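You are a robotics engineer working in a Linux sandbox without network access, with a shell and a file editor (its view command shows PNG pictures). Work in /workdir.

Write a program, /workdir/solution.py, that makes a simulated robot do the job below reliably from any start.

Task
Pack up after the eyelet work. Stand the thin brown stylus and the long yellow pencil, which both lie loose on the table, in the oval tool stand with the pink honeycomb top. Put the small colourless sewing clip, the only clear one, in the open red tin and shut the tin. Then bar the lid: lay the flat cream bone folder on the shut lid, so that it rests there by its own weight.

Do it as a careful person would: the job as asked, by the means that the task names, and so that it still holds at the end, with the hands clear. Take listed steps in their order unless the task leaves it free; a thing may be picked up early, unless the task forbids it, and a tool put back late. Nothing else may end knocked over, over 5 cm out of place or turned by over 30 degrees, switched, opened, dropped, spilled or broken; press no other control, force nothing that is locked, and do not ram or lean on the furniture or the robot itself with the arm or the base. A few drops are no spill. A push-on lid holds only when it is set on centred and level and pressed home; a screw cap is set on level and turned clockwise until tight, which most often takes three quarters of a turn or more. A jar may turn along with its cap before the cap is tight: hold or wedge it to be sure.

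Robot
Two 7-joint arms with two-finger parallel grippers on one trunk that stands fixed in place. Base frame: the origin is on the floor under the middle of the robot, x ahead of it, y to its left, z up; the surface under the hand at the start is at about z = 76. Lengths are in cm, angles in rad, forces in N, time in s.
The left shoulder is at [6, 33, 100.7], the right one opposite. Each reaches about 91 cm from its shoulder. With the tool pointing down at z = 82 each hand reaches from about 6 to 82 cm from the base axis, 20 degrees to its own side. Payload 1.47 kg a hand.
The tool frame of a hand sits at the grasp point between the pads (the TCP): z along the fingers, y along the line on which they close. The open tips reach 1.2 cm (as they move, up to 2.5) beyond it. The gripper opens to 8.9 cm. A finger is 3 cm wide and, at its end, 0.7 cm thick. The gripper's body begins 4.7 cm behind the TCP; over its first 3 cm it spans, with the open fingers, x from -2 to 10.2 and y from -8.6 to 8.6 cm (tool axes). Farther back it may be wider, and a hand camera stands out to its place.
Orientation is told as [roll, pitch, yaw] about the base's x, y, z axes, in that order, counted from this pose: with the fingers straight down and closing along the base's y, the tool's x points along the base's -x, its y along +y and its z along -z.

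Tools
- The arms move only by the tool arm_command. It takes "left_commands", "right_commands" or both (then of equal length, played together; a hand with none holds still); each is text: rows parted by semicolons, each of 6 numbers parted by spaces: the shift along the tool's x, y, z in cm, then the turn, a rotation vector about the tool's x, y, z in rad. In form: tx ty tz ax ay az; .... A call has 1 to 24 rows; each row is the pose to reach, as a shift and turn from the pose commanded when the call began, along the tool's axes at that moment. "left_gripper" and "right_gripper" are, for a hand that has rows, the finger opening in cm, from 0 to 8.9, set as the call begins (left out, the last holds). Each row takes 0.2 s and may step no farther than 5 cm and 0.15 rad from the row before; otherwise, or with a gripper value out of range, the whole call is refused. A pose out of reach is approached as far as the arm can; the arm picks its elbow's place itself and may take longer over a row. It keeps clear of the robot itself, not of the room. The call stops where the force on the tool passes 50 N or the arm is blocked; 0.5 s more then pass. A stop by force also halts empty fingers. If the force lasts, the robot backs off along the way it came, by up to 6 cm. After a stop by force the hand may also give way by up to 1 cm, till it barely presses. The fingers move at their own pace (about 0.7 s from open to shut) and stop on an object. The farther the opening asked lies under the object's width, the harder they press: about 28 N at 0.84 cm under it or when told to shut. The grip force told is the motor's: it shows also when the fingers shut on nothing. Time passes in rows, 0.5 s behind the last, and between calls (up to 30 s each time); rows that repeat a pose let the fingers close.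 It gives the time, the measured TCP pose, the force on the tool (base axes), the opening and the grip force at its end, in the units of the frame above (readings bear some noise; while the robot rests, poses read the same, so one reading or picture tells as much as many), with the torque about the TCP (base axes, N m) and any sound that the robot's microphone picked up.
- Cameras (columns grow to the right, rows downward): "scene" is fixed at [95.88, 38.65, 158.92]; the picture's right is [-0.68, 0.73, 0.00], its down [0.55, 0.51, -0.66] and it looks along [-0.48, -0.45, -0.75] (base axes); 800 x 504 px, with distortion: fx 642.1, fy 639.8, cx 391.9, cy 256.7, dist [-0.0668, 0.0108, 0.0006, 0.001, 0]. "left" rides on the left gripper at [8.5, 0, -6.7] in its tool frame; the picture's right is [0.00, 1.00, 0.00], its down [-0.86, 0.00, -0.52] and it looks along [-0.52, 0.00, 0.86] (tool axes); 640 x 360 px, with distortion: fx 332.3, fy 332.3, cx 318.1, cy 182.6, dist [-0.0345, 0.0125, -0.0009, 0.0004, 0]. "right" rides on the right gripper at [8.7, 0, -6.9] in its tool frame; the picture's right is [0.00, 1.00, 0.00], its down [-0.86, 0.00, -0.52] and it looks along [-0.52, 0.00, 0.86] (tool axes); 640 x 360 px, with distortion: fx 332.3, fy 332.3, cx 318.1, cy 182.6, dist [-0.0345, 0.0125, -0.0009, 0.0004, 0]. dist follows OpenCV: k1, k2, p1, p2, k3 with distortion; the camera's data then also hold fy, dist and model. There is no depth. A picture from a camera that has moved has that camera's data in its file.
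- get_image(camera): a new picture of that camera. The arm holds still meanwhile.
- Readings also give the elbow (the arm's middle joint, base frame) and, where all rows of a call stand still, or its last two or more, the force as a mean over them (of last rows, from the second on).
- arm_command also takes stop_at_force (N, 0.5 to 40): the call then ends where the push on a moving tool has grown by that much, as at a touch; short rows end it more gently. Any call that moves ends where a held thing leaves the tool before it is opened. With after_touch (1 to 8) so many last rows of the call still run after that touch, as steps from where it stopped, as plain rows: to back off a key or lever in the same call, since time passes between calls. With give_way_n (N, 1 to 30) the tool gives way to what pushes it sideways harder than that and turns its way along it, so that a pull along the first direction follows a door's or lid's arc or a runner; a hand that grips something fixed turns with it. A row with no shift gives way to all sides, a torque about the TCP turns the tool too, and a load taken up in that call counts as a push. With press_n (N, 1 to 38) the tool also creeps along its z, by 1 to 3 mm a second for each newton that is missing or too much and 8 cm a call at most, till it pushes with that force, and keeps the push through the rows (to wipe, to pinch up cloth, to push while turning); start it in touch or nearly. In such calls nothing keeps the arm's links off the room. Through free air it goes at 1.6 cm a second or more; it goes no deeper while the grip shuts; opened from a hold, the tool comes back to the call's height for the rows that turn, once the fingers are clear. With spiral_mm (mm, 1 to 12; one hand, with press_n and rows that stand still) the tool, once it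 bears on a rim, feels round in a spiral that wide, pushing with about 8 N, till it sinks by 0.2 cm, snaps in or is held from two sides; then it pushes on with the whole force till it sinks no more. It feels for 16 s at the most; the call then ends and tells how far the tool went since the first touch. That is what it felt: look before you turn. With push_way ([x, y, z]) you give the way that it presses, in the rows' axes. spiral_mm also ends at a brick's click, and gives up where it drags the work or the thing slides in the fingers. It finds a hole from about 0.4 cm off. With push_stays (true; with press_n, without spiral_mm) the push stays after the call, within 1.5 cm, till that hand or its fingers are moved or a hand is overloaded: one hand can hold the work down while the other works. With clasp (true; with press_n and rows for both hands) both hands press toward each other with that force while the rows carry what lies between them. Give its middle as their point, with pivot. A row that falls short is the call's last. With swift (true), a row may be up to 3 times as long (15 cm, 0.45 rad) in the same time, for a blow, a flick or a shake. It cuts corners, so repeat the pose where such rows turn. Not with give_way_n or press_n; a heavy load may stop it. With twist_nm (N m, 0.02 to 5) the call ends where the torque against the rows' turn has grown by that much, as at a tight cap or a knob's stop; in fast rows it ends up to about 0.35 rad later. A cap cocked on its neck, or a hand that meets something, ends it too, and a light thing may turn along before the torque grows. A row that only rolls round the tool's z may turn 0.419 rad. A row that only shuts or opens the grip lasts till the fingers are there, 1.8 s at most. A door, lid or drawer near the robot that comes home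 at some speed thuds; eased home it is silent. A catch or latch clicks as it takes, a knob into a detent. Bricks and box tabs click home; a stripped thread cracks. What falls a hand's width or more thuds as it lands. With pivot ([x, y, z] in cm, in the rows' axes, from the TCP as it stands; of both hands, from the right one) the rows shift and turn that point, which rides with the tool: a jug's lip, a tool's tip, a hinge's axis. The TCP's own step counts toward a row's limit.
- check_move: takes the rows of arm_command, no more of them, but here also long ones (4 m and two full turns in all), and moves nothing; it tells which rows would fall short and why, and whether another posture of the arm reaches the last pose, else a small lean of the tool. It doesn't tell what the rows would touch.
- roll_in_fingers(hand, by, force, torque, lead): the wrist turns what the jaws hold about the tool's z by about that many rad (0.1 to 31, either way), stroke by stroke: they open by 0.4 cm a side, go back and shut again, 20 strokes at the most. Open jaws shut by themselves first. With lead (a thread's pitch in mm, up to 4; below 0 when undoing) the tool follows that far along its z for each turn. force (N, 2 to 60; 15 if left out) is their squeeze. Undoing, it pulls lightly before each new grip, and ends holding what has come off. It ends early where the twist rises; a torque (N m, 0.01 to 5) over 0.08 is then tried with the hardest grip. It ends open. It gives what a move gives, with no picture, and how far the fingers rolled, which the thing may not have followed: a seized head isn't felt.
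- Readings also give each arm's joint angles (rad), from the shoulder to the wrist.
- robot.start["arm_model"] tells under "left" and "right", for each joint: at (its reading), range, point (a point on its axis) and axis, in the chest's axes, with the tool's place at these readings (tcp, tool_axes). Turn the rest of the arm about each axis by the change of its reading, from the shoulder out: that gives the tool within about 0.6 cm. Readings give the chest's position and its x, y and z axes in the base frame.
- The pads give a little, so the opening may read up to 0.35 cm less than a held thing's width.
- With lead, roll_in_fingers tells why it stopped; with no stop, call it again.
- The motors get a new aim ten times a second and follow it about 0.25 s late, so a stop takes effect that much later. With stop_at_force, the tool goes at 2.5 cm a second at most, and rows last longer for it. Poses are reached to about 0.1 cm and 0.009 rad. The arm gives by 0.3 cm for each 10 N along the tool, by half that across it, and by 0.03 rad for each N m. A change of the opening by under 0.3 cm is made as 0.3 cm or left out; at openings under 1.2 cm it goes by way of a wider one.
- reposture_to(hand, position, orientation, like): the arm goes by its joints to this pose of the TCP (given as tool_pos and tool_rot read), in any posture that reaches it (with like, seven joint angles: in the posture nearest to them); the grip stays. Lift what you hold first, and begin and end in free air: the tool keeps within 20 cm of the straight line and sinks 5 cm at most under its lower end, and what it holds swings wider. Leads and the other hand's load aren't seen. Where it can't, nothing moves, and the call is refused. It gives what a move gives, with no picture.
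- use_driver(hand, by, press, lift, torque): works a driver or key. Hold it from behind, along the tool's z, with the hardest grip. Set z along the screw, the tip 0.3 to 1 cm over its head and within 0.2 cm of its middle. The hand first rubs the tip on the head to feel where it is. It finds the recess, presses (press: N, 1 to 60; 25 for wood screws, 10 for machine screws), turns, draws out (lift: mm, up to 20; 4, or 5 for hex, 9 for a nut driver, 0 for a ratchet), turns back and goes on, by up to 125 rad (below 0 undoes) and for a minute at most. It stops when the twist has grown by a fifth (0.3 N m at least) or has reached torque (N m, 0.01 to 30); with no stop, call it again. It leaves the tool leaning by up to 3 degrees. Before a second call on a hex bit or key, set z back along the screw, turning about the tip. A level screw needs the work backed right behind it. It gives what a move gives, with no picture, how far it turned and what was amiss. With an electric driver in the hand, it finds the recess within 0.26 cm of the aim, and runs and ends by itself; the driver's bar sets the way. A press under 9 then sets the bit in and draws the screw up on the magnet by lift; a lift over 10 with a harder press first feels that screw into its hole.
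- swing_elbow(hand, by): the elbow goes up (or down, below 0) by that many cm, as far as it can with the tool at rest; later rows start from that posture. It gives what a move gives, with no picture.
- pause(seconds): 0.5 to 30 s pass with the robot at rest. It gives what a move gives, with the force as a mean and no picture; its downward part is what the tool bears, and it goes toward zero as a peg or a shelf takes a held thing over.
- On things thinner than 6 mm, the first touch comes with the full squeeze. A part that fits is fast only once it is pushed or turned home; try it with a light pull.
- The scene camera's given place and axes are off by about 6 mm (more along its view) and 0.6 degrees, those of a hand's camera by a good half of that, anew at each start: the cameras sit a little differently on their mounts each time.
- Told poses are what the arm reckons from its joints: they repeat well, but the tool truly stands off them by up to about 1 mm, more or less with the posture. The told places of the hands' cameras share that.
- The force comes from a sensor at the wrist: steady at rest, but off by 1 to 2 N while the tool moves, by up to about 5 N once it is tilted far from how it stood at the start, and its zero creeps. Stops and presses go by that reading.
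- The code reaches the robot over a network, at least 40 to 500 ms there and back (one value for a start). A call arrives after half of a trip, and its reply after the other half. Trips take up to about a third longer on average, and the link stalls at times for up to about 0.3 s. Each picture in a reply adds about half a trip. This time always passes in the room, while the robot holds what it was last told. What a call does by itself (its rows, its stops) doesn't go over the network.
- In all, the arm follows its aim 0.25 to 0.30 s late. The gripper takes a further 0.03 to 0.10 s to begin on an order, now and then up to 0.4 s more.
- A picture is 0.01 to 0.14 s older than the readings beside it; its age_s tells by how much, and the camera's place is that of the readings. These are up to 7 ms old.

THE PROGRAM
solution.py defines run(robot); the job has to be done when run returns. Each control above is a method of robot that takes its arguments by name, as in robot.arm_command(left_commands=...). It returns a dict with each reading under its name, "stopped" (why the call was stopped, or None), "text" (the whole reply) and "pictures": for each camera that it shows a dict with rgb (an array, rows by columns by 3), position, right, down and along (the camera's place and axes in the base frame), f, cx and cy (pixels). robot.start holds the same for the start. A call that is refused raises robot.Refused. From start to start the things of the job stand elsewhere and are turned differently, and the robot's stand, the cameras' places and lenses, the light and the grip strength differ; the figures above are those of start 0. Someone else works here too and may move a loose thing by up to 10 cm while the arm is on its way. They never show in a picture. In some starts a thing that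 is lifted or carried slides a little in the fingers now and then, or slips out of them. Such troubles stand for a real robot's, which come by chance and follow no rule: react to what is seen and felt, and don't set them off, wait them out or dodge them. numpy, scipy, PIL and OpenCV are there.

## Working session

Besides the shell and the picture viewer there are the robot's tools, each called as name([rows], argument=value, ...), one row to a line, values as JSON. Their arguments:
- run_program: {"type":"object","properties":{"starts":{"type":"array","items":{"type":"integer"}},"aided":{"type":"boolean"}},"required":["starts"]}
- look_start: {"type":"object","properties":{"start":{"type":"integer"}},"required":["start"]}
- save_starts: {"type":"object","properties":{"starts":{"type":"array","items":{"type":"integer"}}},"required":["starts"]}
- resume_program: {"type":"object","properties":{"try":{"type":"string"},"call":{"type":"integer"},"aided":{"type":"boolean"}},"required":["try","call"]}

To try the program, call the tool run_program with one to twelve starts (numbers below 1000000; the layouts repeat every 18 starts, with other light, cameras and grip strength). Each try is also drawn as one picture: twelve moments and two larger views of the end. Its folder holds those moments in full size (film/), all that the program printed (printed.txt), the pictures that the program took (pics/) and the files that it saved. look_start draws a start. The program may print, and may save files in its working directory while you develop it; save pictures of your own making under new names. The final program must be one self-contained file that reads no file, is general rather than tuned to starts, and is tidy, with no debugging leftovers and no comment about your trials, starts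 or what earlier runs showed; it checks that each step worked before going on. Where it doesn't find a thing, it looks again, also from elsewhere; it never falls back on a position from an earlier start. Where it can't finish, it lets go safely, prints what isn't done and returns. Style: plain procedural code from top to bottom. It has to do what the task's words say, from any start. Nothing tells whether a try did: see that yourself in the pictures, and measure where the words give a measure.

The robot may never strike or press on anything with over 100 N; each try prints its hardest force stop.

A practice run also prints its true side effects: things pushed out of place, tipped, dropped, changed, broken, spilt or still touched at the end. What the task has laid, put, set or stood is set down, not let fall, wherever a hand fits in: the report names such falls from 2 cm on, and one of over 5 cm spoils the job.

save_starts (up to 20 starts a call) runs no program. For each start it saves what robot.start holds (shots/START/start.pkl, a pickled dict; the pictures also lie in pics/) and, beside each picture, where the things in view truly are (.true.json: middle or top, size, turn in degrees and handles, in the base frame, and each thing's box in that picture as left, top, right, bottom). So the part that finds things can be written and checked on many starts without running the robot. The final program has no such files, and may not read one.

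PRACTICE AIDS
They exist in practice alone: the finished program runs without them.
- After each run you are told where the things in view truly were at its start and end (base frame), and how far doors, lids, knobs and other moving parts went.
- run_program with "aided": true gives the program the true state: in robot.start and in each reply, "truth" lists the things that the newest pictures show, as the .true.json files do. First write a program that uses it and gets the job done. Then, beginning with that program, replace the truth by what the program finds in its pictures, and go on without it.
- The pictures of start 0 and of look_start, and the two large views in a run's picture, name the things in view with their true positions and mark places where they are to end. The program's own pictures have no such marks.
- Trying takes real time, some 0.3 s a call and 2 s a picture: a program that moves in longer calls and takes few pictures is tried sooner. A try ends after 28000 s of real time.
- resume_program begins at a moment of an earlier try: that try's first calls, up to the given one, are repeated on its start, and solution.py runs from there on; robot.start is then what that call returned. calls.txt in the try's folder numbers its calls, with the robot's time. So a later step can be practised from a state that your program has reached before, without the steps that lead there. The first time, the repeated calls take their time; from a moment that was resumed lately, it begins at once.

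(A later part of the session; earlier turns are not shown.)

View /tmp/v.png

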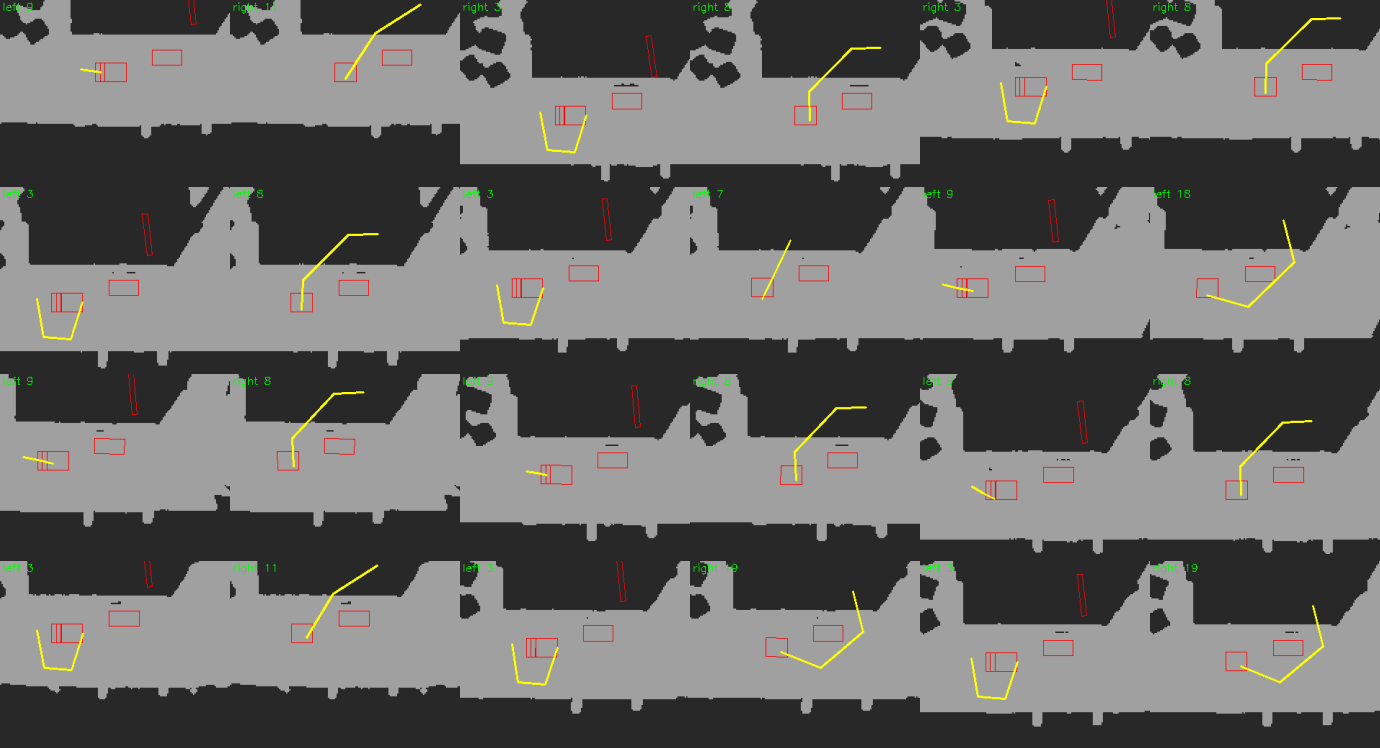

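```bash
cd /workdir && cp dev/final_v1_24of24.py solution.py && ls && ls src src_v1 dev && wc -l src/* && cat dev/build.sh
```

```text
dev
final.py
pics
runs
shots
solution.py
src
src_old31
src_v1
start0
dev:
a.png
b.png
base.py
build.sh
e1.py
e2.py
e3.py
e4.py
final_v1_24of24.py
geo.py
h0.png
hooks.py
lib.py
m0.png
m1.png
m2.png
mont.py
sheet.py
show.py
summ.sh
t1.py
t10.py
t11.py
t12.py
t13.py
t14.py
t15.py
t16.py
t17.py
t18.py
t19.py
t2.py
t20.py
t21.py
t22.py
t3.py
t30.py
t31.py
t32.py
t33.py
t4.py
t40.py
t41.py
t42.py
t43.py
t44.py
t45.py
t46.py
t5.py
t6.py
t7.py
t8.py
t9.py
tab.py
tins.pkl
x1.py
x5.py
x6.py
x6b.py
x7.py
x7b.py
x8.py
x8b.py
x9.py

src:
a_head.py
b_vision.py
c_motion.py
d_steps.py

src_v1:
a_head.py
b_vision.py
c_motion.py
d_steps.py
   52 src/a_head.py
  429 src/b_vision.py
  375 src/c_motion.py
  405 src/d_steps.py
 1261 total
#!/bin/sh
cd /workdir
cat src/a_head.py src/b_vision.py src/c_motion.py src/d_steps.py > final.py
if [ "$1" = final ]; then cp final.py solution.py; else cat final.py dev/hooks.py > solution.py; fi
python -c "import ast;ast.parse(open('solution.py').read())" && wc -l final.py
```

```bash
cd /workdir && cat src/a_*.py src/b_*.py
```

```text
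"""Pack up after the eyelet work: stylus and pencil into the stand, clip into the tin, lid shut, folder on the lid.

Lengths are in cm and angles in rad. A thing's place is (x, y, yaw) on the table. A hand's pose is
(x, y, z, spin, lean x, lean y): spin is the side on which its camera stands, lean is the way in
which the fingers point, with the angle from the vertical as its length.
"""
from itertools import product
from types import SimpleNamespace

import cv2
import numpy as np
from scipy import ndimage, optimize
from scipy.spatial.transform import Rotation

# The table and the things
TABLE = 76.0
AREA, CELL = np.array([[20.0, -55.0], [95.0, 55.0]]), 0.5     # the part of the room that is searched and mapped
CLUTTER_TOP = TABLE + 5.0
STAND_TOP, STAND_FLOOR = TABLE + 3.4, TABLE + 0.4
HOLES = [(0.4 + 1.8 * k, 0.3) for k in (-2, -1, 0, 1)]        # the whole diamond holes, in the stand's axes
TIN_RIM, TIN_TOP, HINGE, LID_OPEN = TABLE + 1.0, TABLE + 1.15, 3.7, np.radians(115)
RODS = {"stylus": {"length": 13.0, "cone": 2.27, "width": 0.56, "grip": 8.5, "play": 0.33},   # play: towards a hole's corner
        "pencil": {"length": 15.0, "cone": 1.77, "width": 0.72, "grip": 8.8, "play": 0.17}}
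BOXES = {"stylus": [(0, 13.0, 0.56, 0.6)],                    # how far along the thing, length, width, height
         "pencil": [(0, 15.0, 0.72, 0.7)],
         "clip": [(0, 2.7, 1.0, 0.7)],
         "folder": [(0, 14.5, 1.85, 0.8)],
         "stand": [(0, 10.3, 5.3, 3.4)],
         "open tin": [(0, 7.4, 6.5, 1.0), (4.6, 1.6, 6.5, 4.5), (6.2, 1.6, 6.5, 7.9)],
         "shut tin": [(0, 7.4, 6.5, 1.15)]}

# The robot
SIDE = {"left": 1, "right": -1}
SHOULDER = {hand: np.array([6.0, 33.0 * side, 100.7]) for hand, side in SIDE.items()}
PARKED = {hand: np.array([35.0, 38.0 * side, 100, 0, 0, 0]) for hand, side in SIDE.items()}
CAMERA, VIEW = np.array([8.6, 0.0, -6.8]), np.array([-0.52, 0.0, 0.854])                    # in the tool's axes
PAST_FINGERS = np.array([-0.35, 0.0, 0.937])                  # a line of sight that clears the fingers
FINGER_END, FINGER_HALF, OPEN = 2.52, 1.5, 8.9
FINGER_EDGES = [((1.5, 0.75, -0.5), (1.5, 0.75, 0.8)), ((1.5, 0.6, 0.94), (1.5, 0.3, 0.94)),  # an open finger's outline,
                ((0.9, 0, 0.98), (-0.9, 0, 0.98)), ((-1.42, 0, 0.6), (-1.42, 0, -1.0))]       # with y from its pad
UP = np.array([0, 0, 1.0, 0, 0, 0])
SLANT, TILTS, GAP = np.pi / 4, (0, 0.15, 0.3, 0.45, 0.6), 1.3
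SEARCH = [np.array(spot) for spot in ((46.0, 20.0), (44.0, -16.0), (70.0, -6.0), (68.0, 22.0))]
TRIES = 10

job = SimpleNamespace()


class Trouble(Exception):
    """A step didn't go as it should; it is begun again from a new look."""



# ---------------------------------------------------------------- geometry

def heading(angle):
    return np.array([np.cos(angle), np.sin(angle)])


def unit(vector):
    return vector / np.linalg.norm(vector)


def wrap(angle):
    return (angle + np.pi) % (2 * np.pi) - np.pi


def on_thing(place, along, across, z):
    """Points given in a thing's own axes, in the base frame."""
    along, across, z = np.broadcast_arrays(along, across, z)
    c, s = heading(place[2])
    return np.stack([place[0] + along * c - across * s, place[1] + along * s + across * c, z], -1)


def distance(a, b):
    return np.hypot(*(a[:2] - b[:2]))


def in_thing(place, xy):
    d = np.asarray(xy)[..., :2] - place[:2]
    return d @ heading(place[2]), d @ heading(place[2] + np.pi / 2)


def outline(along, across, length, width, corner):
    """Signed distance from a rounded rectangle, negative inside."""
    u, v = np.abs(along) - length / 2 + corner, np.abs(across) - width / 2 + corner
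    return np.hypot(np.maximum(u, 0), np.maximum(v, 0)) + np.minimum(np.maximum(u, v), 0) - corner


def grid(half_along, half_across, step):
    n, m = round(half_along / step), round(half_across / step)
    return np.meshgrid(np.arange(-n, n + 1) * step, np.arange(-m, m + 1) * step, indexing="ij")


def ramp(value, low, high):
    return np.clip((value - low) / (high - low), 0, 1)


def improve(score, start, steps):
    """Climbs from start to the nearest top of score."""
    start = np.array(start, float)
    simplex = np.vstack([start, start + np.diag(steps)])
    best = optimize.minimize(lambda q: -score(q), start, method="Nelder-Mead",
                             options={"initial_simplex": simplex, "xatol": 2e-3, "fatol": 1e-4, "maxfev": 400})
    return best.x, -best.fun


# ---------------------------------------------------------------- pictures

def project(pic, points):
    """Pixels of points in the base frame; what lies far outside the view lands far outside the picture."""
    d = np.asarray(points, float) - pic["position"]
    depth = np.maximum(d @ pic["along"], 0.1)
    x, y = np.clip(d @ pic["right"] / depth, -2, 2), np.clip(d @ pic["down"] / depth, -2, 2)
    k1, k2, p1, p2, k3 = pic["dist"]
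    r = x * x + y * y
    gain = 1 + r * (k1 + r * (k2 + r * k3))
    return np.stack([pic["cx"] + pic["f"] * (x * gain + 2 * p1 * x * y + p2 * (r + 2 * x * x)),
                     pic["cy"] + pic["fy"] * (y * gain + p1 * (r + 2 * y * y) + 2 * p2 * x * y)], -1)


def at_height(pic, pixel, z):
    """The point at height z that a pixel shows."""
    matrix = np.array([[pic["f"], 0, pic["cx"]], [0, pic["fy"], pic["cy"]], [0, 0, 1]])
    x, y = cv2.undistortPoints(np.array([[pixel]], float), matrix, np.array(pic["dist"], float)).ravel()
    ray = x * pic["right"] + y * pic["down"] + pic["along"]
    return pic["position"] + ray * (z - pic["position"][2]) / ray[2]


def sample(image, pixels):
    return ndimage.map_coordinates(image, [pixels[..., 1], pixels[..., 0]], output=np.float32, order=1)


def log_colours(rgb):
    return np.log(cv2.GaussianBlur(rgb.astype(np.float32), (0, 0), 0.6) + 4)


def prepare(raw, table_colour, offset, tcp, axes, opening):
    """A hand's picture with its camera put right, its colours told against the table's, and its fingers masked."""
    pic = dict(raw, position=raw["position"] + axes @ offset)
    r, g, b = np.moveaxis(log_colours(raw["rgb"]) - table_colour, -1, 0)
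    pic.update(light=g, blue=b, red=r - g, yellow=g - b)
    seen = np.ones(g.shape, np.uint8)
    end = np.interp(opening, [3, 5, OPEN], [FINGER_END, 2.3, 1.25]) + 0.2
    for side in (-1, 1):
        corners = [(x, side * (opening / 2 + y), z) for x in (-1.7, 1.7)
                   for y, z in ((-0.1, end), (1.0, end), (-0.1, end - 5.5), (3.0, end - 5.5))]
        cv2.fillConvexPoly(seen, cv2.convexHull(project(pic, tcp + np.array(corners) @ axes.T).astype(np.int32)), 0)
    pic["seen"] = seen.astype(np.float32)
    return pic


def without_tin(pic, tin):
    """The picture with the open tin and its lid left out."""
    seen = pic["seen"].copy()
    for along, height in (([-4, -4, 4, 4], [0, 1, 0, 1]), ([3.2, 4.1, 6.1, 7.2], [1, 1, 8, 7.8])):
        corners = on_thing(tin, along, [[-3.55], [3.55]], TABLE + np.array(height)).reshape(-1, 3)
        cv2.fillConvexPoly(seen, cv2.convexHull(project(pic, corners).astype(np.int32)), 0)
    return dict(pic, seen=seen)


def camera_offset(shots):
    """How far a hand's camera sits off its told place, from the outline of the open fingers.

    The fingers are dark and stay put, so the brightest of several pictures shows them best.
    """
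    raw, tcp, axes, opening = shots[-1]
    bright = np.max([log_colours(shot[0]["rgb"]).mean(2) for shot in shots], 0)
    t = np.linspace(0, 1, 10)[:, None]
    lines = [(np.array(a) + t * np.subtract(b, a) + [0, opening / 2, 0]) * [1, side, 1] for side in (-1, 1) for a, b in FINGER_EDGES]
    points = tcp + np.array(lines) @ axes.T
    way = np.diff(project(raw, points[:, [0, -1]]), axis=1)
    out = way[..., ::-1] * [1, -1] / np.linalg.norm(way, axis=-1, keepdims=True) * np.repeat([1, -1], len(FINGER_EDGES))[:, None, None]

    def contrast(offset, reach):
        pixels = project(raw, points - axes @ offset)
        return np.tanh((sample(bright, pixels + reach * out) - sample(bright, pixels - reach * out)) / 0.7).mean()

    offset = max(np.stack(np.meshgrid(*[np.arange(-0.9, 1, 0.3)] * 3), -1).reshape(-1, 3), key=lambda o: contrast(o, 6))
    for reach in (6, 3, 1):
        offset, _ = improve(lambda o: contrast(o, reach), offset, [0.03 * reach] * 3)
    return offset


def top_view(pic, z, step, around=None, radius=None):
    """The picture laid out on the level plane at height z: rows run along x, columns along y."""
    low, high = AREA if around is None else (around[:2] - radius, around[:2] + radius)
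    x, y = np.meshgrid(np.arange(low[0], high[0], step), np.arange(low[1], high[1], step), indexing="ij")
    pixels = project(pic, np.stack([x, y, np.full_like(x, z)], -1))
    view = {key: sample(pic[key], pixels) for key in ("light", "red", "yellow", "seen")}
    view.update(low=low, step=step, seen=view["seen"] > 0.99)
    return view


def in_view(view, values, points):
    return sample(values, (points[..., 1::-1] - view["low"][::-1]) / view["step"])


def disc(view, width):
    size = int(width / view["step"]) // 2 * 2 + 1
    return cv2.getStructuringElement(cv2.MORPH_ELLIPSE, (size, size))


def narrow(view, values, width):
    """By how much the values stand out as something narrower than width."""
    values = cv2.GaussianBlur(values, (0, 0), 0.6)
    return values - cv2.morphologyEx(np.where(view["seen"], values, np.float32(9)), cv2.MORPH_OPEN, disc(view, width))


def bare_table(pic):
    """The cells of the map that the picture shows as bare table."""
    view = top_view(pic, TABLE, CELL / 2)
    light, red, yellow = (cv2.GaussianBlur(view[key], (0, 0), 0.8) for key in ("light", "red", "yellow"))
    even = ndimage.maximum_filter(light, 5) - ndimage.minimum_filter(light, 5) < 0.16
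    plain = even & view["seen"] & (np.abs(light) < 0.45) & (np.abs(red) < 0.12) & (np.abs(yellow) < 0.16)
    return ndimage.binary_opening(ndimage.binary_closing(plain), iterations=3)[::2, ::2]


# ---------------------------------------------------------------- what the things look like
# Each look is a list of (clue, zone, weight): the mean of a clue (0 to 1) over a zone in the thing's axes.

def rod_zones(clue, name):
    body, width = RODS[name]["length"] - RODS[name]["cone"], RODS[name]["width"]
    return [(clue, lambda a, b: outline(a, b, body, width, 0.1) < -0.05, 1),
            (clue, lambda a, b: np.abs(outline(a, b, body, width, 0.1) - 0.55) < 0.25, -1)]


def pencil_look(v):
    return rod_zones(ramp(narrow(v, v["yellow"], 1.8), 0.1, 0.5) * ramp(v["yellow"], 0.35, 0.6), "pencil")


def stylus_look(v):
    brown = ramp(narrow(v, v["red"] + v["yellow"], 1.5), 0.06, 0.24) * ramp(v["light"], 0.15, -0.1)
    return rod_zones(brown * ramp(v["red"], 0.6, 0.45) * ramp(v["yellow"], 0.4, 0.25) * ramp(v["yellow"], -0.08, 0.02), "stylus")


def clip_edge(along, across):
    return outline(along, across, 2.7, 1.0, 0.1)


def clip_look(v):
    """On its side the clip shows as an open V, so gaps in it are filled."""
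    pale = ramp(narrow(v, v["light"], 2.2), 0.1, 0.35)
    clear = pale * ramp(np.abs(v["red"] + 0.09), 0.2, 0.11) * ramp(np.abs(v["yellow"] + 0.03), 0.16, 0.09)
    clear = cv2.morphologyEx(clear, cv2.MORPH_CLOSE, disc(v, 0.8))
    uneven = cv2.morphologyEx(cv2.GaussianBlur(v["light"], (0, 0), 0.1 / v["step"]), cv2.MORPH_GRADIENT, disc(v, 0.6))
    return [(clear, lambda a, b: clip_edge(a, b) < 0, 0.6),
            (clear, lambda a, b: clip_edge(a, b) < -0.25, 0.4),
            (pale, lambda a, b: np.abs(clip_edge(a, b) - 0.55) < 0.3, -1.5),
            (ramp(uneven, 0.06, 0.16), lambda a, b: np.abs(clip_edge(a, b) - 1.2) < 0.4, -0.7)]


def folder_edge(along, across):
    """Signed distance from the folder's outline; its pointed end lies towards +along."""
    half = 0.9 * np.sqrt(np.clip(1 - (np.maximum(along - 4.6, 0) / 2.75) ** 2, 0, 1))
    return np.maximum(outline(along, across, 14.5, 1.8, 0.6), np.abs(across) - half)


def folder_look(v):
    bright = ramp(v["light"], 0.25, 0.55)
    cream = bright * ramp(v["yellow"], -0.08, -0.02) * ramp(v["yellow"], 0.3, 0.22) * ramp(v["red"], 0.1, 0.02)
    return [(cream, lambda a, b: folder_edge(a, b) < -0.05, 1),
            (bright, lambda a, b: np.abs(folder_edge(a, b) - 0.35) < 0.25, -1)]


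def tin_edge(along, across):
    """Signed distance from the tin's rim; its hinge lies towards +along."""
    return outline(along, across, 7.25, 6.35, 0.8)


def open_tin_look(v):
    pale = ramp(v["light"], -0.15, 0.45) * ramp(v["red"], 0.25, 0.05)
    red = ramp(v["red"], 0.4, 0.7)
    return [(pale, lambda a, b: tin_edge(a, b) < -0.3, 0.7),
            (pale, lambda a, b: np.abs(tin_edge(a, b) - 0.6) < 0.35, -0.7),
            (red, lambda a, b: (np.abs(a - 4.4) < 0.5) & (np.abs(b) < 2.3), 0.6),
            (red, lambda a, b: tin_edge(a, b) < -0.3, -1),
            (red, lambda a, b: (np.abs(tin_edge(a, b) - 1.0) < 0.4) & (a < 2), -0.6)]


def shut_tin_look(v):
    red = ramp(v["red"], 0.25, 0.45)
    return [(red, lambda a, b: np.abs(tin_edge(a, b) + 0.15) < 0.22, 1),
            (red, lambda a, b: np.abs(tin_edge(a, b) + 0.9) < 0.3, -0.7),
            (red, lambda a, b: np.abs(tin_edge(a, b) - 0.6) < 0.3, -0.7)]


def stand_edge(along, across):
    return outline(along, across, 10.3, 5.3, 2.65)


def stand_look(v):
    rosy = ramp(v["red"], 0.08, 0.2)
    pink = rosy * ramp(v["light"], -0.1, 0.2)
    return [(pink, lambda a, b: np.abs(stand_edge(a, b) + 0.33) < 0.25, 1),
            (ramp(v["light"], 0.2, -0.3) * rosy, lambda a, b: stand_edge(a, b) < -0.8, 0.5),
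            (pink, lambda a, b: stand_edge(a, b) < -0.8, -0.5),
            (rosy, lambda a, b: np.abs(stand_edge(a, b) - 0.6) < 0.3, -0.7)]


# name: look, height of what is seen, half size, angles to try, least score in a close look, distance for that
LOOKS = {"stylus": (stylus_look, TABLE + 0.3, 6.5, np.arange(0, 180, 3), 0.55, 22),
         "pencil": (pencil_look, TABLE + 0.35, 7.7, np.arange(0, 180, 3), 0.55, 23),
         "clip": (clip_look, TABLE + 0.55, 3.0, np.arange(0, 180, 12), 0.58, 20),
         "folder": (folder_look, TABLE + 0.5, 8.0, np.arange(0, 360, 5), 0.55, 27),
         "open tin": (open_tin_look, TABLE + 0.6, 6.2, np.arange(0, 360, 8), 0.8, 24),
         "shut tin": (shut_tin_look, TIN_TOP, 5.8, np.arange(0, 180, 6), 0.4, 24),
         "stand": (stand_look, STAND_TOP, 6.3, np.arange(0, 180, 6), 0.7, 24)}


def match(pic, name, around, radius, z=None):
    """The place within radius of around at which the picture looks most like the thing, and the score of that."""
    look, height, half, angles = LOOKS[name][:4]
    z = height if z is None else z
    view = top_view(pic, z, 0.15 if BOXES[name][0][2] < 1.5 else 0.25, around, radius + half)
    parts = [(np.float32(clue * view["seen"]), zone, weight) for clue, zone, weight in look(view)]
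    x, y = grid(half, half, view["step"])
    rim = len(x) // 2
    best, place = -9, None
    for yaw in np.radians(angles):
        a, b = in_thing(np.array([0, 0, yaw]), np.stack([x, y], -1))
        total = sum(cv2.filter2D(clue, -1, np.float32(zone(a, b) * weight / zone(a, b).sum())) for clue, zone, weight in parts)
        _, top, _, (column, row) = cv2.minMaxLoc(total[rim:-rim, rim:-rim])
        if top > best:
            best, place = top, np.append(view["low"] + (np.array([row, column]) + rim) * view["step"], yaw)

    view = top_view(pic, z, 0.06, place, half + 2.5)
    a, b = grid(half, half, 0.09)
    parts = [(cv2.GaussianBlur(np.float32(clue * view["seen"]), (0, 0), 1), a[zone(a, b)], b[zone(a, b)], weight)
             for clue, zone, weight in look(view)]
    return improve(lambda q: sum(weight * in_view(view, clue, on_thing(q, a, b, 0)).mean() for clue, a, b, weight in parts),
                   place, [0.15, 0.15, 0.04])


def rod_point(pic, name, body):
    """From the place of a rod's body: the rod's middle with the yaw towards its point, or None if the ends look alike."""
    length, cone = RODS[name]["length"], RODS[name]["cone"]
    along, across = np.meshgrid((length - cone) / 2 + np.linspace(0.45, cone - 0.1, 14), [-0.7, 0.7, -0.1, 0, 0.1])
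    marks = []
    for side in (1, -1):
        pixels = project(pic, on_thing(body, side * along, across, LOOKS[name][1]))
        beside, middle = np.split(sample(pic["light"], pixels), [2])
        stands_out = np.maximum(middle.max(0) - beside.max(0), beside.min(0) - middle.min(0))
        marks.append(np.mean(np.clip(stands_out, 0, 0.4) * sample(pic["seen"], pixels).min(0)))
    yaw = body[2] + np.pi * (marks[1] > marks[0])
    return np.append(body[:2] + heading(yaw) * cone / 2, wrap(yaw)) if abs(marks[0] - marks[1]) > 0.08 else None


def lattice(along, across):
    """Brightness of the stand's top: a solid rim round a lattice of overlapping rings."""
    u, v = (along - HOLES[0][0] + 0.9) % 1.8 - 0.9, (across - HOLES[0][1] + 0.9) % 1.8 - 0.9
    rib = np.min([np.abs(np.hypot(u - i, v - j) - 1.275) for i, j in ((1.8, 0), (-1.8, 0), (0, 1.8), (0, -1.8))], 0)
    return np.maximum(ramp(rib, 0.15, 0.01), ramp(stand_edge(along, across), -0.72, -0.58))


def fit_lattice(pic, place):
    """The stand's exact place near the given one, by how much the picture shows its top too high, and the fit's score."""
    a, b = grid(5.2, 2.7, 0.07)
    keep = (stand_edge(a, b) < -0.3) & (sample(pic["seen"], project(pic, on_thing(place, a, b, STAND_TOP))) > 0.99)
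    if keep.sum() < 2500:
        return place, 0.0, 0.0
    a, b = a[keep], b[keep]
    model = lattice(a, b) - lattice(a, b).mean()
    model /= np.linalg.norm(model)
    image = np.exp(pic["light"])
    sight = (np.append(place[:2], STAND_TOP) - pic["position"]) / (STAND_TOP - pic["position"][2])

    def score(q):
        values = sample(image, project(pic, on_thing(q, a, b, STAND_TOP) + sight * q[3]))
        return values @ model / (np.linalg.norm(values - values.mean()) + 1e-6)

    shifts = np.stack(grid(0.9, 0.9, 0.15), -1).reshape(-1, 2)
    best, fit = improve(score, max((np.r_[place[:2] + d, place[2], 0] for d in shifts), key=score), [0.08, 0.08, 0.02, 0.15])
    return best[:3], best[3], fit


def fit_rim(pic, place):
    """The open tin's exact place, from the thin bright line of its rim."""
    view = top_view(pic, TIN_RIM, 0.04, place, 6.5)
    line = cv2.GaussianBlur(np.float32(ramp(narrow(view, view["light"], 0.45), 0.03, 0.4) * view["seen"]), (0, 0), 1.5)
    a, b = grid(4, 3.5, 0.04)
    keep = (np.abs(tin_edge(a, b)) < 0.03) & (a < 3.2)

    def score(q):
        return in_view(view, line, on_thing(q, a[keep], b[keep], 0)).mean()

    shifts = np.stack(grid(0.6, 0.6, 0.1), -1).reshape(-1, 2)
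    return improve(score, max((place + [dx, dy, turn] for dx, dy in shifts for turn in (-0.06, 0, 0.06)), key=score), [0.05, 0.05, 0.02])


def recognise(pic, name, around, radius, z=None):
    """The thing's exact place, or None if the picture doesn't show it within radius of around."""
    place, score = match(pic, name, around, radius, z)
    if score < LOOKS[name][4]:
        return None
    if name in RODS:
        return rod_point(pic, name, place)
    if name == "stand":
        place, _, fit = max((fit_lattice(pic, place + [0, 0, turn]) for turn in (0, np.pi)), key=lambda f: f[2])
        return place if fit > 0.55 else None
    if name == "open tin":
        exact, fit = fit_rim(pic, place)
        return exact if fit > 0.25 else place
    return place


def held_rod_end(pic, name, tip, way):
    """The pixel at which the body of a held rod ends, sought along the line on which the rod is thought to lie."""
    points = tip + (np.arange(-2.6, 1.8, 0.02)[:, None] - RODS[name]["cone"]) * way
    profile = np.mean([sample(pic["blue"], project(pic, points + across * pic["right"])) for across in (-0.08, 0, 0.08)], 0)
    steps = ndimage.correlate1d(profile, np.r_[np.full(15, -1 / 15), 0, np.full(15, 1 / 15)], mode="nearest")
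    first = np.argmax(steps > max(0.12, 0.35 * steps.max()))
    end = first + np.argmax(steps[first:first + 20])
    return project(pic, points[end]) if steps[end] > 0.12 else None


def standing_rod(pics, name, stand):
    """The foot and the top of the line out of the stand on which two of the pictures show the rod, and the score of that."""
    a, b = grid(4.5, 2.0, 0.4)
    feet = on_thing(stand, a, b, STAND_TOP)[stand_edge(a, b) < -0.6]
    x, y = grid(0.55, 0.55, 0.025)
    ways = np.stack([x, y, np.ones_like(x)], -1).reshape(-1, 3)
    ways = (ways * RODS[name]["length"] / np.linalg.norm(ways, axis=1, keepdims=True)) - ways * (STAND_TOP - STAND_FLOOR)
    clues = [cv2.GaussianBlur(np.float32(LOOKS[name][0](dict(pic, step=0.085, seen=pic["seen"] > 0))[0][0]), (0, 0), 1) for pic in pics]

    def scores(foot):
        points = foot + np.linspace(0.35, 0.92, 8)[:, None, None] * ways
        return np.sort([sample(clue, project(pic, points)).mean(0) for pic, clue in zip(pics, clues)], 0)[-2]

    table = np.array([scores(foot) for foot in feet])
    foot, way = np.unravel_index(table.argmax(), table.shape)
    return np.array([feet[foot], feet[foot] + ways[way]]), table.max()


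def tin_floor(pic, tin):
    """The tin and its surroundings laid out in its own axes: these axes, the brightness, and the distance from the eyelets."""
    a, b = grid(6.0, 5.6, 0.08)
    pixels = project(pic, on_thing(tin, a, b, TABLE + 0.4))
    inside = {"step": 0.08, "seen": (tin_edge(a, b) < -0.2) & (a < 3.2)}
    copper = ramp(narrow(inside, sample(pic["red"] + pic["yellow"], pixels), 1.3), 0.08, 0.3) * inside["seen"]
    eyelet = np.hypot(*grid(0.48, 0.48, 0.08)) < 0.45
    blobs = cv2.GaussianBlur(cv2.filter2D(copper, -1, eyelet / eyelet.sum()), (0, 0), 1)
    middles = (blobs == ndimage.maximum_filter(blobs, 9)) & (blobs > 0.22)
    return a, b, sample(pic["light"], pixels), ndimage.distance_transform_edt(~middles, 0.08) - 0.4


def clip_shapes():
    """For each yaw to try, the signed distance from the outline of a clip that lies so."""
    points = np.stack(grid(2.0, 2.0, 0.08), -1)
    return [(yaw, clip_edge(*in_thing(np.array([0, 0, yaw]), points))) for yaw in np.arange(0, np.pi, np.pi / 24)]


def free_spot(pic, tin):
    """The place in the tin's own axes at which the clip has the most room; the lid minds it least far from the hinge."""
    a, b, _, from_eyelets = tin_floor(pic, tin)
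    room = np.minimum(from_eyelets, -0.1 - tin_edge(a, b))
    best = []
    for yaw, shape in clip_shapes():
        least = cv2.GaussianBlur(cv2.erode(room, np.uint8(shape < 0)), (0, 0), 1) - 0.06 * a
        best.append((least.max(), a.flat[least.argmax()], b.flat[least.argmax()], yaw))
    return np.array(max(best)[1:])


def clip_at_tin(pic, tin):
    """Where in the tin's own axes the clip shows, darker than the tin's floor or paler than the table, and whether it
    lies clear of the rim and the eyelets; or None."""
    a, b, light, from_eyelets = tin_floor(pic, tin)
    inside, outside = ({"step": 0.08, "seen": (side * tin_edge(a, b) > 0.15) & (a < 3.3)} for side in (-1, 1))
    marks = narrow(inside, -light, 1.7) * inside["seen"] + narrow(outside, light, 1.7) * outside["seen"]
    marks = marks - np.maximum(ndimage.grey_opening(marks, (45, 1)), ndimage.grey_opening(marks, (1, 45)))
    marks = ramp(marks, 0.05, 0.18) * (from_eyelets > 0.15)
    best = []
    for yaw, shape in clip_shapes():
        body, round_it = shape < 0, np.abs(shape - 0.3) < 0.2
        score = cv2.filter2D(marks, -1, body / body.sum() - round_it / round_it.sum()) * (tin_edge(a, b) < 0.8)
        best.append((score.max(), a.flat[score.argmax()], b.flat[score.argmax()], yaw))
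    score, *spot = max(best)
    covered = clip_edge(*in_thing(np.array(spot), np.stack([a, b], -1))) < 0
    return (np.array(spot), from_eyelets[covered].min() > -0.15 and tin_edge(a, b)[covered].max() < 0) if score > 0.28 else None
```

```bash
cd /workdir && cat src/c_motion.py
```

```text
# ---------------------------------------------------------------- poses and room

def bearing(hand, point):
    return np.arctan2(point[1] - SHOULDER[hand][1], point[0] - SHOULDER[hand][0])


def nearer_hand(point):
    return "left" if point[1] > 0 else "right"


def hand_axes(pose):
    c, s = heading(pose[3])
    return Rotation.from_rotvec([pose[5], -pose[4], 0]).as_matrix() @ np.array([[c, s, 0], [s, -c, 0], [0, 0, -1]])


def pose_of(hand):
    """The hand's measured pose; the joints tell how far the wrist is wound."""
    tcp, joints = job.now[hand + "_tool_pos"], job.now[hand + "_joint angles"]
    axes = Rotation.from_euler("xyz", job.now[hand + "_tool_rot"]).as_matrix() * [-1, 1, -1]
    lean = axes[:2, 2] / np.sinc(np.arccos(min(-axes[2, 2], 1)) / np.pi)
    x = Rotation.from_rotvec([-lean[1], lean[0], 0]).apply(axes[:, 0])
    wound = bearing(hand, tcp) + SIDE[hand] * (joints[4] + joints[6])
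    return np.r_[tcp, wound + wrap(np.arctan2(x[1], x[0]) - wound), lean]


def in_base(pose, points):
    return pose[:3] + np.asarray(points) @ hand_axes(pose).T


def in_tool(pose, points):
    return (points - pose[:3]) @ hand_axes(pose)


def pose_with(point, carried, turn):
    """The pose with this spin and lean that brings a point carried by the tool to a point of the room."""
    return np.r_[point - in_base(np.r_[0, 0, 0, turn], carried), turn]


def pinch_pose(hand, place, grip, floor):
    """The pose in which the fingers stand on the floor astride a thing; grip is (how far along it, turn, tilt)."""
    along, turn, tilt = grip
    spot = on_thing(place, along, 0, floor)
    spin = bearing(hand, spot) + wrap(place[2] + turn - bearing(hand, spot))
    spot[:2] -= heading(spin) * np.sign(tilt) * ramp(tilt, SLANT, 0)     # a tilted pad bears a little ahead of its corner
    return pose_with(spot, [-FINGER_HALF * np.sign(tilt), 0, FINGER_END], np.r_[spin, tilt * heading(spin)])


def strain(hand, pose):
    """By how many cm a pose lies outside what the arm does with ease; places at which it has failed count as well."""
    fingers = hand_axes(pose)[:, 2]
    wrist = pose[:3] - 24.7 * fingers - SHOULDER[hand]
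    reach = np.hypot(wrist @ fingers, np.linalg.norm(np.cross(wrist, fingers)) - 7.6)
    to_other = distance(pose, PARKED["left" if hand == "right" else "right"])
    beyond = [reach - 62, 22 - reach, 18 - wrist[0], 24 - to_other, 20 * (abs(pose[3] - bearing(hand, pose)) - 2.6)]
    return np.maximum(beyond, 0).sum() + sum(np.exp(-distance(pose, spot) / 4) for spot in job.failed[hand])


def hand_points(opening):
    """Points over the fingers, the gripper's body with its camera, and the wrist, in the tool's axes."""
    half = opening / 2
    slices = [(FINGER_END, -1.5, 1.5, half + 0.7), (0.8, -1.5, 1.5, half + 1.4), (-1.0, -1.5, 1.5, half + 2.2),
              (-3.0, -1.5, 1.5, half + 3.2), (-4.0, -2, 10.2, half + 4.2), (-8, -4.5, 11, 7), (-14, -6, 7, 6), (-22, -7, 7, 7)]
    return np.array([(x, y, z) for z, back, front, side in slices
                     for x in np.linspace(back, front, int((front - back) / 1.4) + 2)
                     for y in np.linspace(-side, side, int(side / 0.7) + 2)])


def cells(points):
    index = np.clip(np.round((points[..., :2] - AREA[0]) / CELL).astype(int), 0, np.array(job.bare.shape) - 1)
    return index[..., 0], index[..., 1]


def note_bare(bare):
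    """Adds to the map of bare table; the rest is clutter, but for what lies before the table's front edge.

    job.room tells how far a cell lies inside the largest stretch of bare table; it is negative outside.
    """
    job.bare |= bare
    before_edge = ~np.maximum.accumulate(job.bare, 0) & job.bare.any(0)
    job.from_clutter = ndimage.distance_transform_edt(job.bare | before_edge, CELL)
    labels, _ = ndimage.label(job.bare)
    main = labels == np.bincount(labels[job.bare], minlength=1).argmax()
    job.room = ndimage.distance_transform_edt(main, CELL) - ndimage.distance_transform_edt(~main, CELL)


def top_at(points, margin, clutter=True, but=()):
    """The height of whatever may be within margin of these points."""
    top = np.where(clutter & (job.from_clutter[cells(points)] < margin), CLUTTER_TOP, TABLE)
    for name, place in job.places.items():
        a, b = in_thing(place, points)
        for along, length, width, height in BOXES[name] * (name not in but):
            top = np.maximum(top, TABLE + height * (outline(a - along, b, length, width, 0) < margin))
    for foot, end in job.standing.values():
        for point in np.linspace(foot, end, 6):
            top = np.maximum(top, (point[2] + 1.5) * (np.linalg.norm(points[..., :2] - point[:2], axis=-1) < margin + 0.6))
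    return top


def lack(pose, points, margin, **what):
    """By how much the hand would have to rise for these points of it to clear everything."""
    points = in_base(pose, points)
    return (top_at(points, margin, **what) - points[:, 2]).max()


def raised(pose, points, margin):
    """The pose, raised if need be so that these points of the hand are well clear of everything."""
    return pose + UP * max(lack(pose, points, margin) + 1.5, 0)


# ---------------------------------------------------------------- moving

def command(hand, rows, opening=None, guard=None):
    """Plays the rows. True if they ended at a touch that was guarded for."""
    order = {hand + "_commands": "; ".join(" ".join(f"{value:.4f}" for value in row) for row in rows),
             hand + "_gripper": opening, "stop_at_force": guard}
    try:
        reply = job.robot.arm_command(**{key: value for key, value in order.items() if value is not None})
    except job.robot.Refused as refusal:
        raise Trouble(f"a move was refused: {refusal}")
    job.now.update(reply)
    stopped = reply["stopped"] or ""
    if job.load and ("left the tool" in stopped or reply[hand + "_width"] < 0.3):
        name, job.load = job.load.name, None
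        job.places[name], job.set_down[name] = np.append(pose_of(hand)[:2], 0), False
        raise Trouble(f"the fingers have lost the {name}")
    if stopped and guard is None:
        raise Trouble(stopped)
    return bool(stopped)


def set_opening(hand, opening):
    command(hand, [np.zeros(6)], opening)


def move(hand, *goals, opening=None, guard=None, step=3.0):
    """Takes the hand straight through the goals. True if a guarded move ended at a touch."""
    path = [pose_of(hand)]
    for goal in goals:
        change = goal - path[-1]
        count = int(max(np.linalg.norm(change[:3]) / step, (abs(change[3]) + np.linalg.norm(change[4:])) / 0.12)) + 1
        path += list(np.linspace(path[-1], goal, count + 1)[1:])
    for first in range(1, len(path), 22):
        here, poses = pose_of(hand), path[first:first + 22]
        turns = Rotation.from_matrix([hand_axes(here).T @ hand_axes(pose) for pose in poses]).as_rotvec()
        if command(hand, np.hstack([in_tool(here, np.array(poses)[:, :3]), turns]), opening, guard):
            return True
        short = np.abs(pose_of(hand) - poses[-1])
        free = not job.load and pose_of(hand)[2] > CLUTTER_TOP + 8
        if short[:3].max() > (6 if free else 1.2) or short[3:].max() > 0.12:
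            job.failed[hand].append(pose_of(hand))
            raise Trouble(f"the {hand} arm fell short")
    return False


def route(hand, start, goal, points):
    """The height and the poses on the way to the goal. A load is kept low and, as far as may be, over bare table."""
    if not job.load:
        return max(pose[2] + lack(pose, points, 8) for pose in np.linspace(start, goal, 28)) + 2.5, []
    points = np.vstack([points, job.load.points])
    aside = np.r_[heading(np.arctan2(goal[0] - start[0], start[1] - goal[1])), 0, 0, 0, 0]
    routes = []
    for detour, corner in [(0, 0.5), *product((-13, -10, -7, -4, 4, 7, 10, 13), (0.2, 0.5))]:
        vias = [start + share * (goal - start) + detour * aside for share in sorted({corner, 1 - corner})]
        poses = np.vstack([np.linspace(a, b, 30 // (len(vias) + 1)) for a, b in zip([start, *vias], [*vias, goal])])
        height = max(pose[2] + lack(pose, points, 1.5) for pose in poses) + 1.5
        off_bare = np.mean([max(4 - job.room[cells(in_base(pose, job.load.points))].min(), 0) for pose in poses])
        routes.append((height + 0.15 * abs(detour) + 1.5 * off_bare + 4 * max(strain(hand, via) for via in vias), height, vias))
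    return min(routes, key=lambda option: option[0])[1:]


def travel(hand, goal, opening=None):
    """Takes the hand to the goal over or round what is in the way. The other hand makes room first."""
    if job.busy not in (None, hand):
        park(job.busy)
    job.busy = hand
    start = pose_of(hand)
    height, vias = route(hand, start, goal, hand_points(max(job.now[hand + "_width"], opening or 0)))
    start_high, *onward = (pose + UP * max(height - pose[2], 0) for pose in (start, *vias, goal))
    if height > start[2]:
        move(hand, start_high, step=1.5 if job.load else 3.0)
    move(hand, *onward, opening=opening, step=2.5 if job.load else 3.5)
    if height > goal[2] and move(hand, goal, guard=6):
        raise Trouble("the hand met something on its way down")


def park(hand):
    travel(hand, PARKED[hand], OPEN)
    job.busy = None


def lower(hand, pose, beyond, guard):
    """Lowers the hand to the pose and beyond, until it touches; how far above the pose that is."""
    if pose_of(hand)[2] < pose[2] + 1.5 or not move(hand, pose + UP, guard=guard + 2):
        move(hand, pose - UP * beyond, guard=guard, step=0.25)
    return pose_of(hand)[2] - pose[2]


def pinch(hand, name, pose, draw=(0, 0)):
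    """Sets the fingers down astride a thing, shuts them on it, lifts it a little and draws it that far aside."""
    place, (_, length, width, _) = job.places[name], BOXES[name][0]
    travel(hand, pose + UP * 4, width + GAP)
    job.missed.append(pose)
    if lower(hand, pose, 0.7, 2) > 0.3:
        raise Trouble(f"a finger met something beside the {name}")
    here = pose_of(hand)
    points = on_thing(place, np.linspace(-length / 2, length / 2, 12), 0, TABLE + here[2] - pose[2])
    job.load = SimpleNamespace(name=name, place=job.places.pop(name) + np.r_[draw, 0], pose=here + np.r_[draw, 0, 0, 0, 0],
                               points=in_tool(here, points) * [1, 0, 1])
    waits = 1 if np.any(draw) else 3      # papers under a thing are stirred for as long as it is gripped on them
    move(hand, *[here] * waits, here + UP * 0.6, job.load.pose + UP * 1.5, opening=0, step=0.7)
    if abs(job.now[hand + "_width"] - width) > 0.45:
        raise Trouble(f"the fingers didn't get the {name} squarely")
    job.missed.pop()


def let_go(hand, place=None, gap=GAP):
    load, job.load = job.load, None
    job.set_down[load.name] = True
    if place is not None:
        job.places[load.name] = place
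    set_opening(hand, job.now[hand + "_width"] + gap)


def put_back():
    """Sets down what the hand still holds: where it was taken from or, failing that, right below."""
    hand, load = job.busy, job.load
    for pose in (load.pose, np.r_[pose_of(hand)[:2], load.pose[2], pose_of(hand)[3:]]) if load else ():
        try:
            if pose is load.pose:
                travel(hand, pose + UP * 3)
            lower(hand, pose, 0.5, 3)
            let_go(hand, load.place + np.append(pose[:2] - load.pose[:2], 0))
        except Trouble as trouble:
            print(f"While putting the {load.name} back: {trouble}")
        if not job.load:
            return


def plan(name, alongs, floor, targets, target_floor, hindrance=lambda pose: 0):
    """The hand, grip and target with which a thing is moved with the least strain and crowding, away from missed grips."""
    points = hand_points(BOXES[name][0][2] + GAP)

    def cost(hand, pose):
        crowding = sum(max(lack(pose, points, margin, clutter=False, but=[name]) - 0.05, 0) for margin in (0.2, 1.2))
        return (3 * strain(hand, pose) + strain(hand, pose + UP * 15) + 3 * crowding
                + 0.03 * distance(pose, SHOULDER[hand]) + 0.3 * abs(pose[3] - bearing(hand, pose)))

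    takes, options = [], []
    for hand, along, turn, tilt in product(SIDE, alongs, (0, np.pi), TILTS):
        grip = (along, turn, tilt)
        pose = pinch_pose(hand, job.places[name], grip, floor)
        missed = sum(np.exp(-distance(pose, spot) / 2) for spot in job.missed)
        takes.append((cost(hand, pose) + hindrance(pose) + 5 * missed + 0.8 * abs(along) + 3 * tilt, hand, grip, pose[3]))
    for (taking, hand, grip, spin), target in product(sorted(takes)[:40], targets):
        pose = pinch_pose(hand, target, grip, target_floor)
        options.append((taking + cost(hand, pose) + 0.4 * abs(pose[3] - spin), hand, grip, target))
    return min(options, key=lambda option: option[0])[1:]


# ---------------------------------------------------------------- looking

def take_in(hand, raw):
    """Makes a picture ready for use, and learns from it about the camera and the table."""
    pose, opening = pose_of(hand), job.now[hand + "_width"]
    shot = (raw, pose[:3], hand_axes(pose), opening)
    if opening > OPEN - 0.1 and len(job.shots[hand]) < 8:
        job.shots[hand].append(shot)
        job.offset[hand] = camera_offset(job.shots[hand])
    pic = prepare(raw, job.table_colour[hand], job.offset[hand], *shot[1:])
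    if not job.load and pic["along"][2] < -0.8:
        note_bare(bare_table(pic))
    return pic


def picture(hand):
    return take_in(hand, job.robot.get_image(camera=hand)["pictures"][hand])


def look(hand, target, nearest, turn=0.0):
    """A picture of a spot of the table, from as near as there is room."""
    way = bearing(hand, target)
    tilt = np.interp(distance(target, SHOULDER[hand]), [28, 55, 80], [0, 0.45, 0.8])
    for far in np.arange(nearest, 46, 2.0):
        pose = pose_with(np.append(target[:2], TABLE), CAMERA + far * VIEW, np.r_[way + turn, tilt * heading(way)])
        if lack(pose, hand_points(OPEN), 2.5) < -1:
            break
    travel(hand, pose, OPEN)
    return picture(hand)


def side_views(hand, target, ways, far):
    """For each way, the easiest pose that looks along it and down at the target; the easiest of them come first."""
    leans = np.arange(-0.9, 1, 0.15)
    poses = [pose_with(target, CAMERA + far * VIEW, turn)
             for turn in product(bearing(hand, target) + np.arange(-2.4, 2.5, 0.4), leans, leans) if np.hypot(*turn[1:]) < 1.1]
    sights = np.array([hand_axes(pose)[:2] @ VIEW for pose in poses])
    efforts = np.array([3 * strain(hand, pose) + 3 * np.hypot(*pose[4:]) + 0.5 * abs(pose[3] - pose_of(hand)[3]) for pose in poses])
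    costs = np.array([efforts + 40 * np.linalg.norm(sights - 0.66 * heading(way), axis=1) for way in ways])
    return [poses[row.argmin()] for row in sorted(costs, key=min)]


def close_look(hand, name, guess, turn):
    """A picture of the spot at which a thing is thought to be; a clip that the open lid may hide is sought from behind it."""
    if name != "clip":
        return look(hand, guess, LOOKS[name][5], turn)
    tin = job.places["open tin"]
    a, b = in_thing(tin, guess)
    if outline(a - 6, b, 8, 11, 0) > 0:
        return without_tin(look(hand, guess, LOOKS[name][5], turn), tin)
    hand = nearer_hand(guess[:2] + 15 * heading(tin[2]))
    pose = side_views(hand, np.append(guess[:2], TABLE), [tin[2] + np.pi + turn / 2], 22)[0]
    travel(hand, raised(pose, hand_points(OPEN), 2.5), OPEN)
    return without_tin(picture(hand), tin)


def sighting(pic, name, around):
    """Where a picture from afar shows something much like the thing, with the score; or None."""
    place, score = match(pic, name, around, 22)
    front_edge = AREA[0, 0] + CELL * np.argmax(job.bare.sum(1) > 20)
    inside = np.all((AREA[0] < place[:2]) & (place[:2] < AREA[1] - 5)) and place[0] > front_edge - 4 * (name in RODS)
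    return (score, place) if inside and score > 0.6 * LOOKS[name][4] else None


def guesses(name):
    """Places at which the thing may be: where it was last, then whatever new looks turn up, near there and all round."""
    last = [job.places[name]] if name in job.places else []
    yield from last
    for turn in (0, 0.9):
        for spot in last + sorted(SEARCH, key=lambda spot: distance(spot, last[0]) if last else 0):
            seen = sighting(look(nearer_hand(spot), spot, 36, turn), name, spot)
            if seen:
                yield seen[1]


def crosses_stand(name, place):
    """Whether a rod that lay at this place would run into the stand: so looks one that stands in it."""
    line = on_thing(place, np.linspace(-0.5, 0.5, 15) * RODS[name]["length"], 0, TABLE)
    return stand_edge(*in_thing(job.places["stand"], line)).min() < -0.3


def find(name, hand=None):
    """The thing's place from a close look, and that picture."""
    for count, guess in enumerate(guesses(name)):
        for _ in range(3):
            easy = hand and distance(guess, SHOULDER[hand]) < 78
            pic = close_look(hand if easy else nearer_hand(guess), name, guess, (0, -0.8, 0.8)[count % 3])
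            place = recognise(pic, name, guess, 11)
            if place is None or (name in RODS and crosses_stand(name, place)):
                break
            note_place(name, place)
            if distance(place, guess) < 2.5:
                return place, pic
            guess = place
    raise Trouble(f"the {name} wasn't found")


def note_place(name, place):
    """Remembers a thing's place; what stands in the stand goes with it, and the ground under a thing is no clutter."""
    if name == "stand" and job.standing:
        job.standing = {rod: on_thing(place, *in_thing(job.places[name], ends), ends[:, 2]) for rod, ends in job.standing.items()}
    job.places[name] = place
    a, b = in_thing(place, np.moveaxis(np.indices(job.bare.shape), 0, -1) * CELL + AREA[0])
    for along, length, width, height in BOXES[name] * (name != "folder"):
        note_bare(outline(a - along, b, length, width, 0) < 1.2 + 0.3 * height)


def survey():
    """A first, rough look over the table."""
    pics = [(look(nearer_hand(spot), spot, 38), spot) for spot in SEARCH[:3]]
    for name in ("stand", "open tin", "stylus", "pencil", "clip", "folder"):
        seen = [found for found in (sighting(pic, name, spot) for pic, spot in pics) if found]
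        if seen:
            note_place(name, max(seen, key=lambda found: found[0])[1])
```

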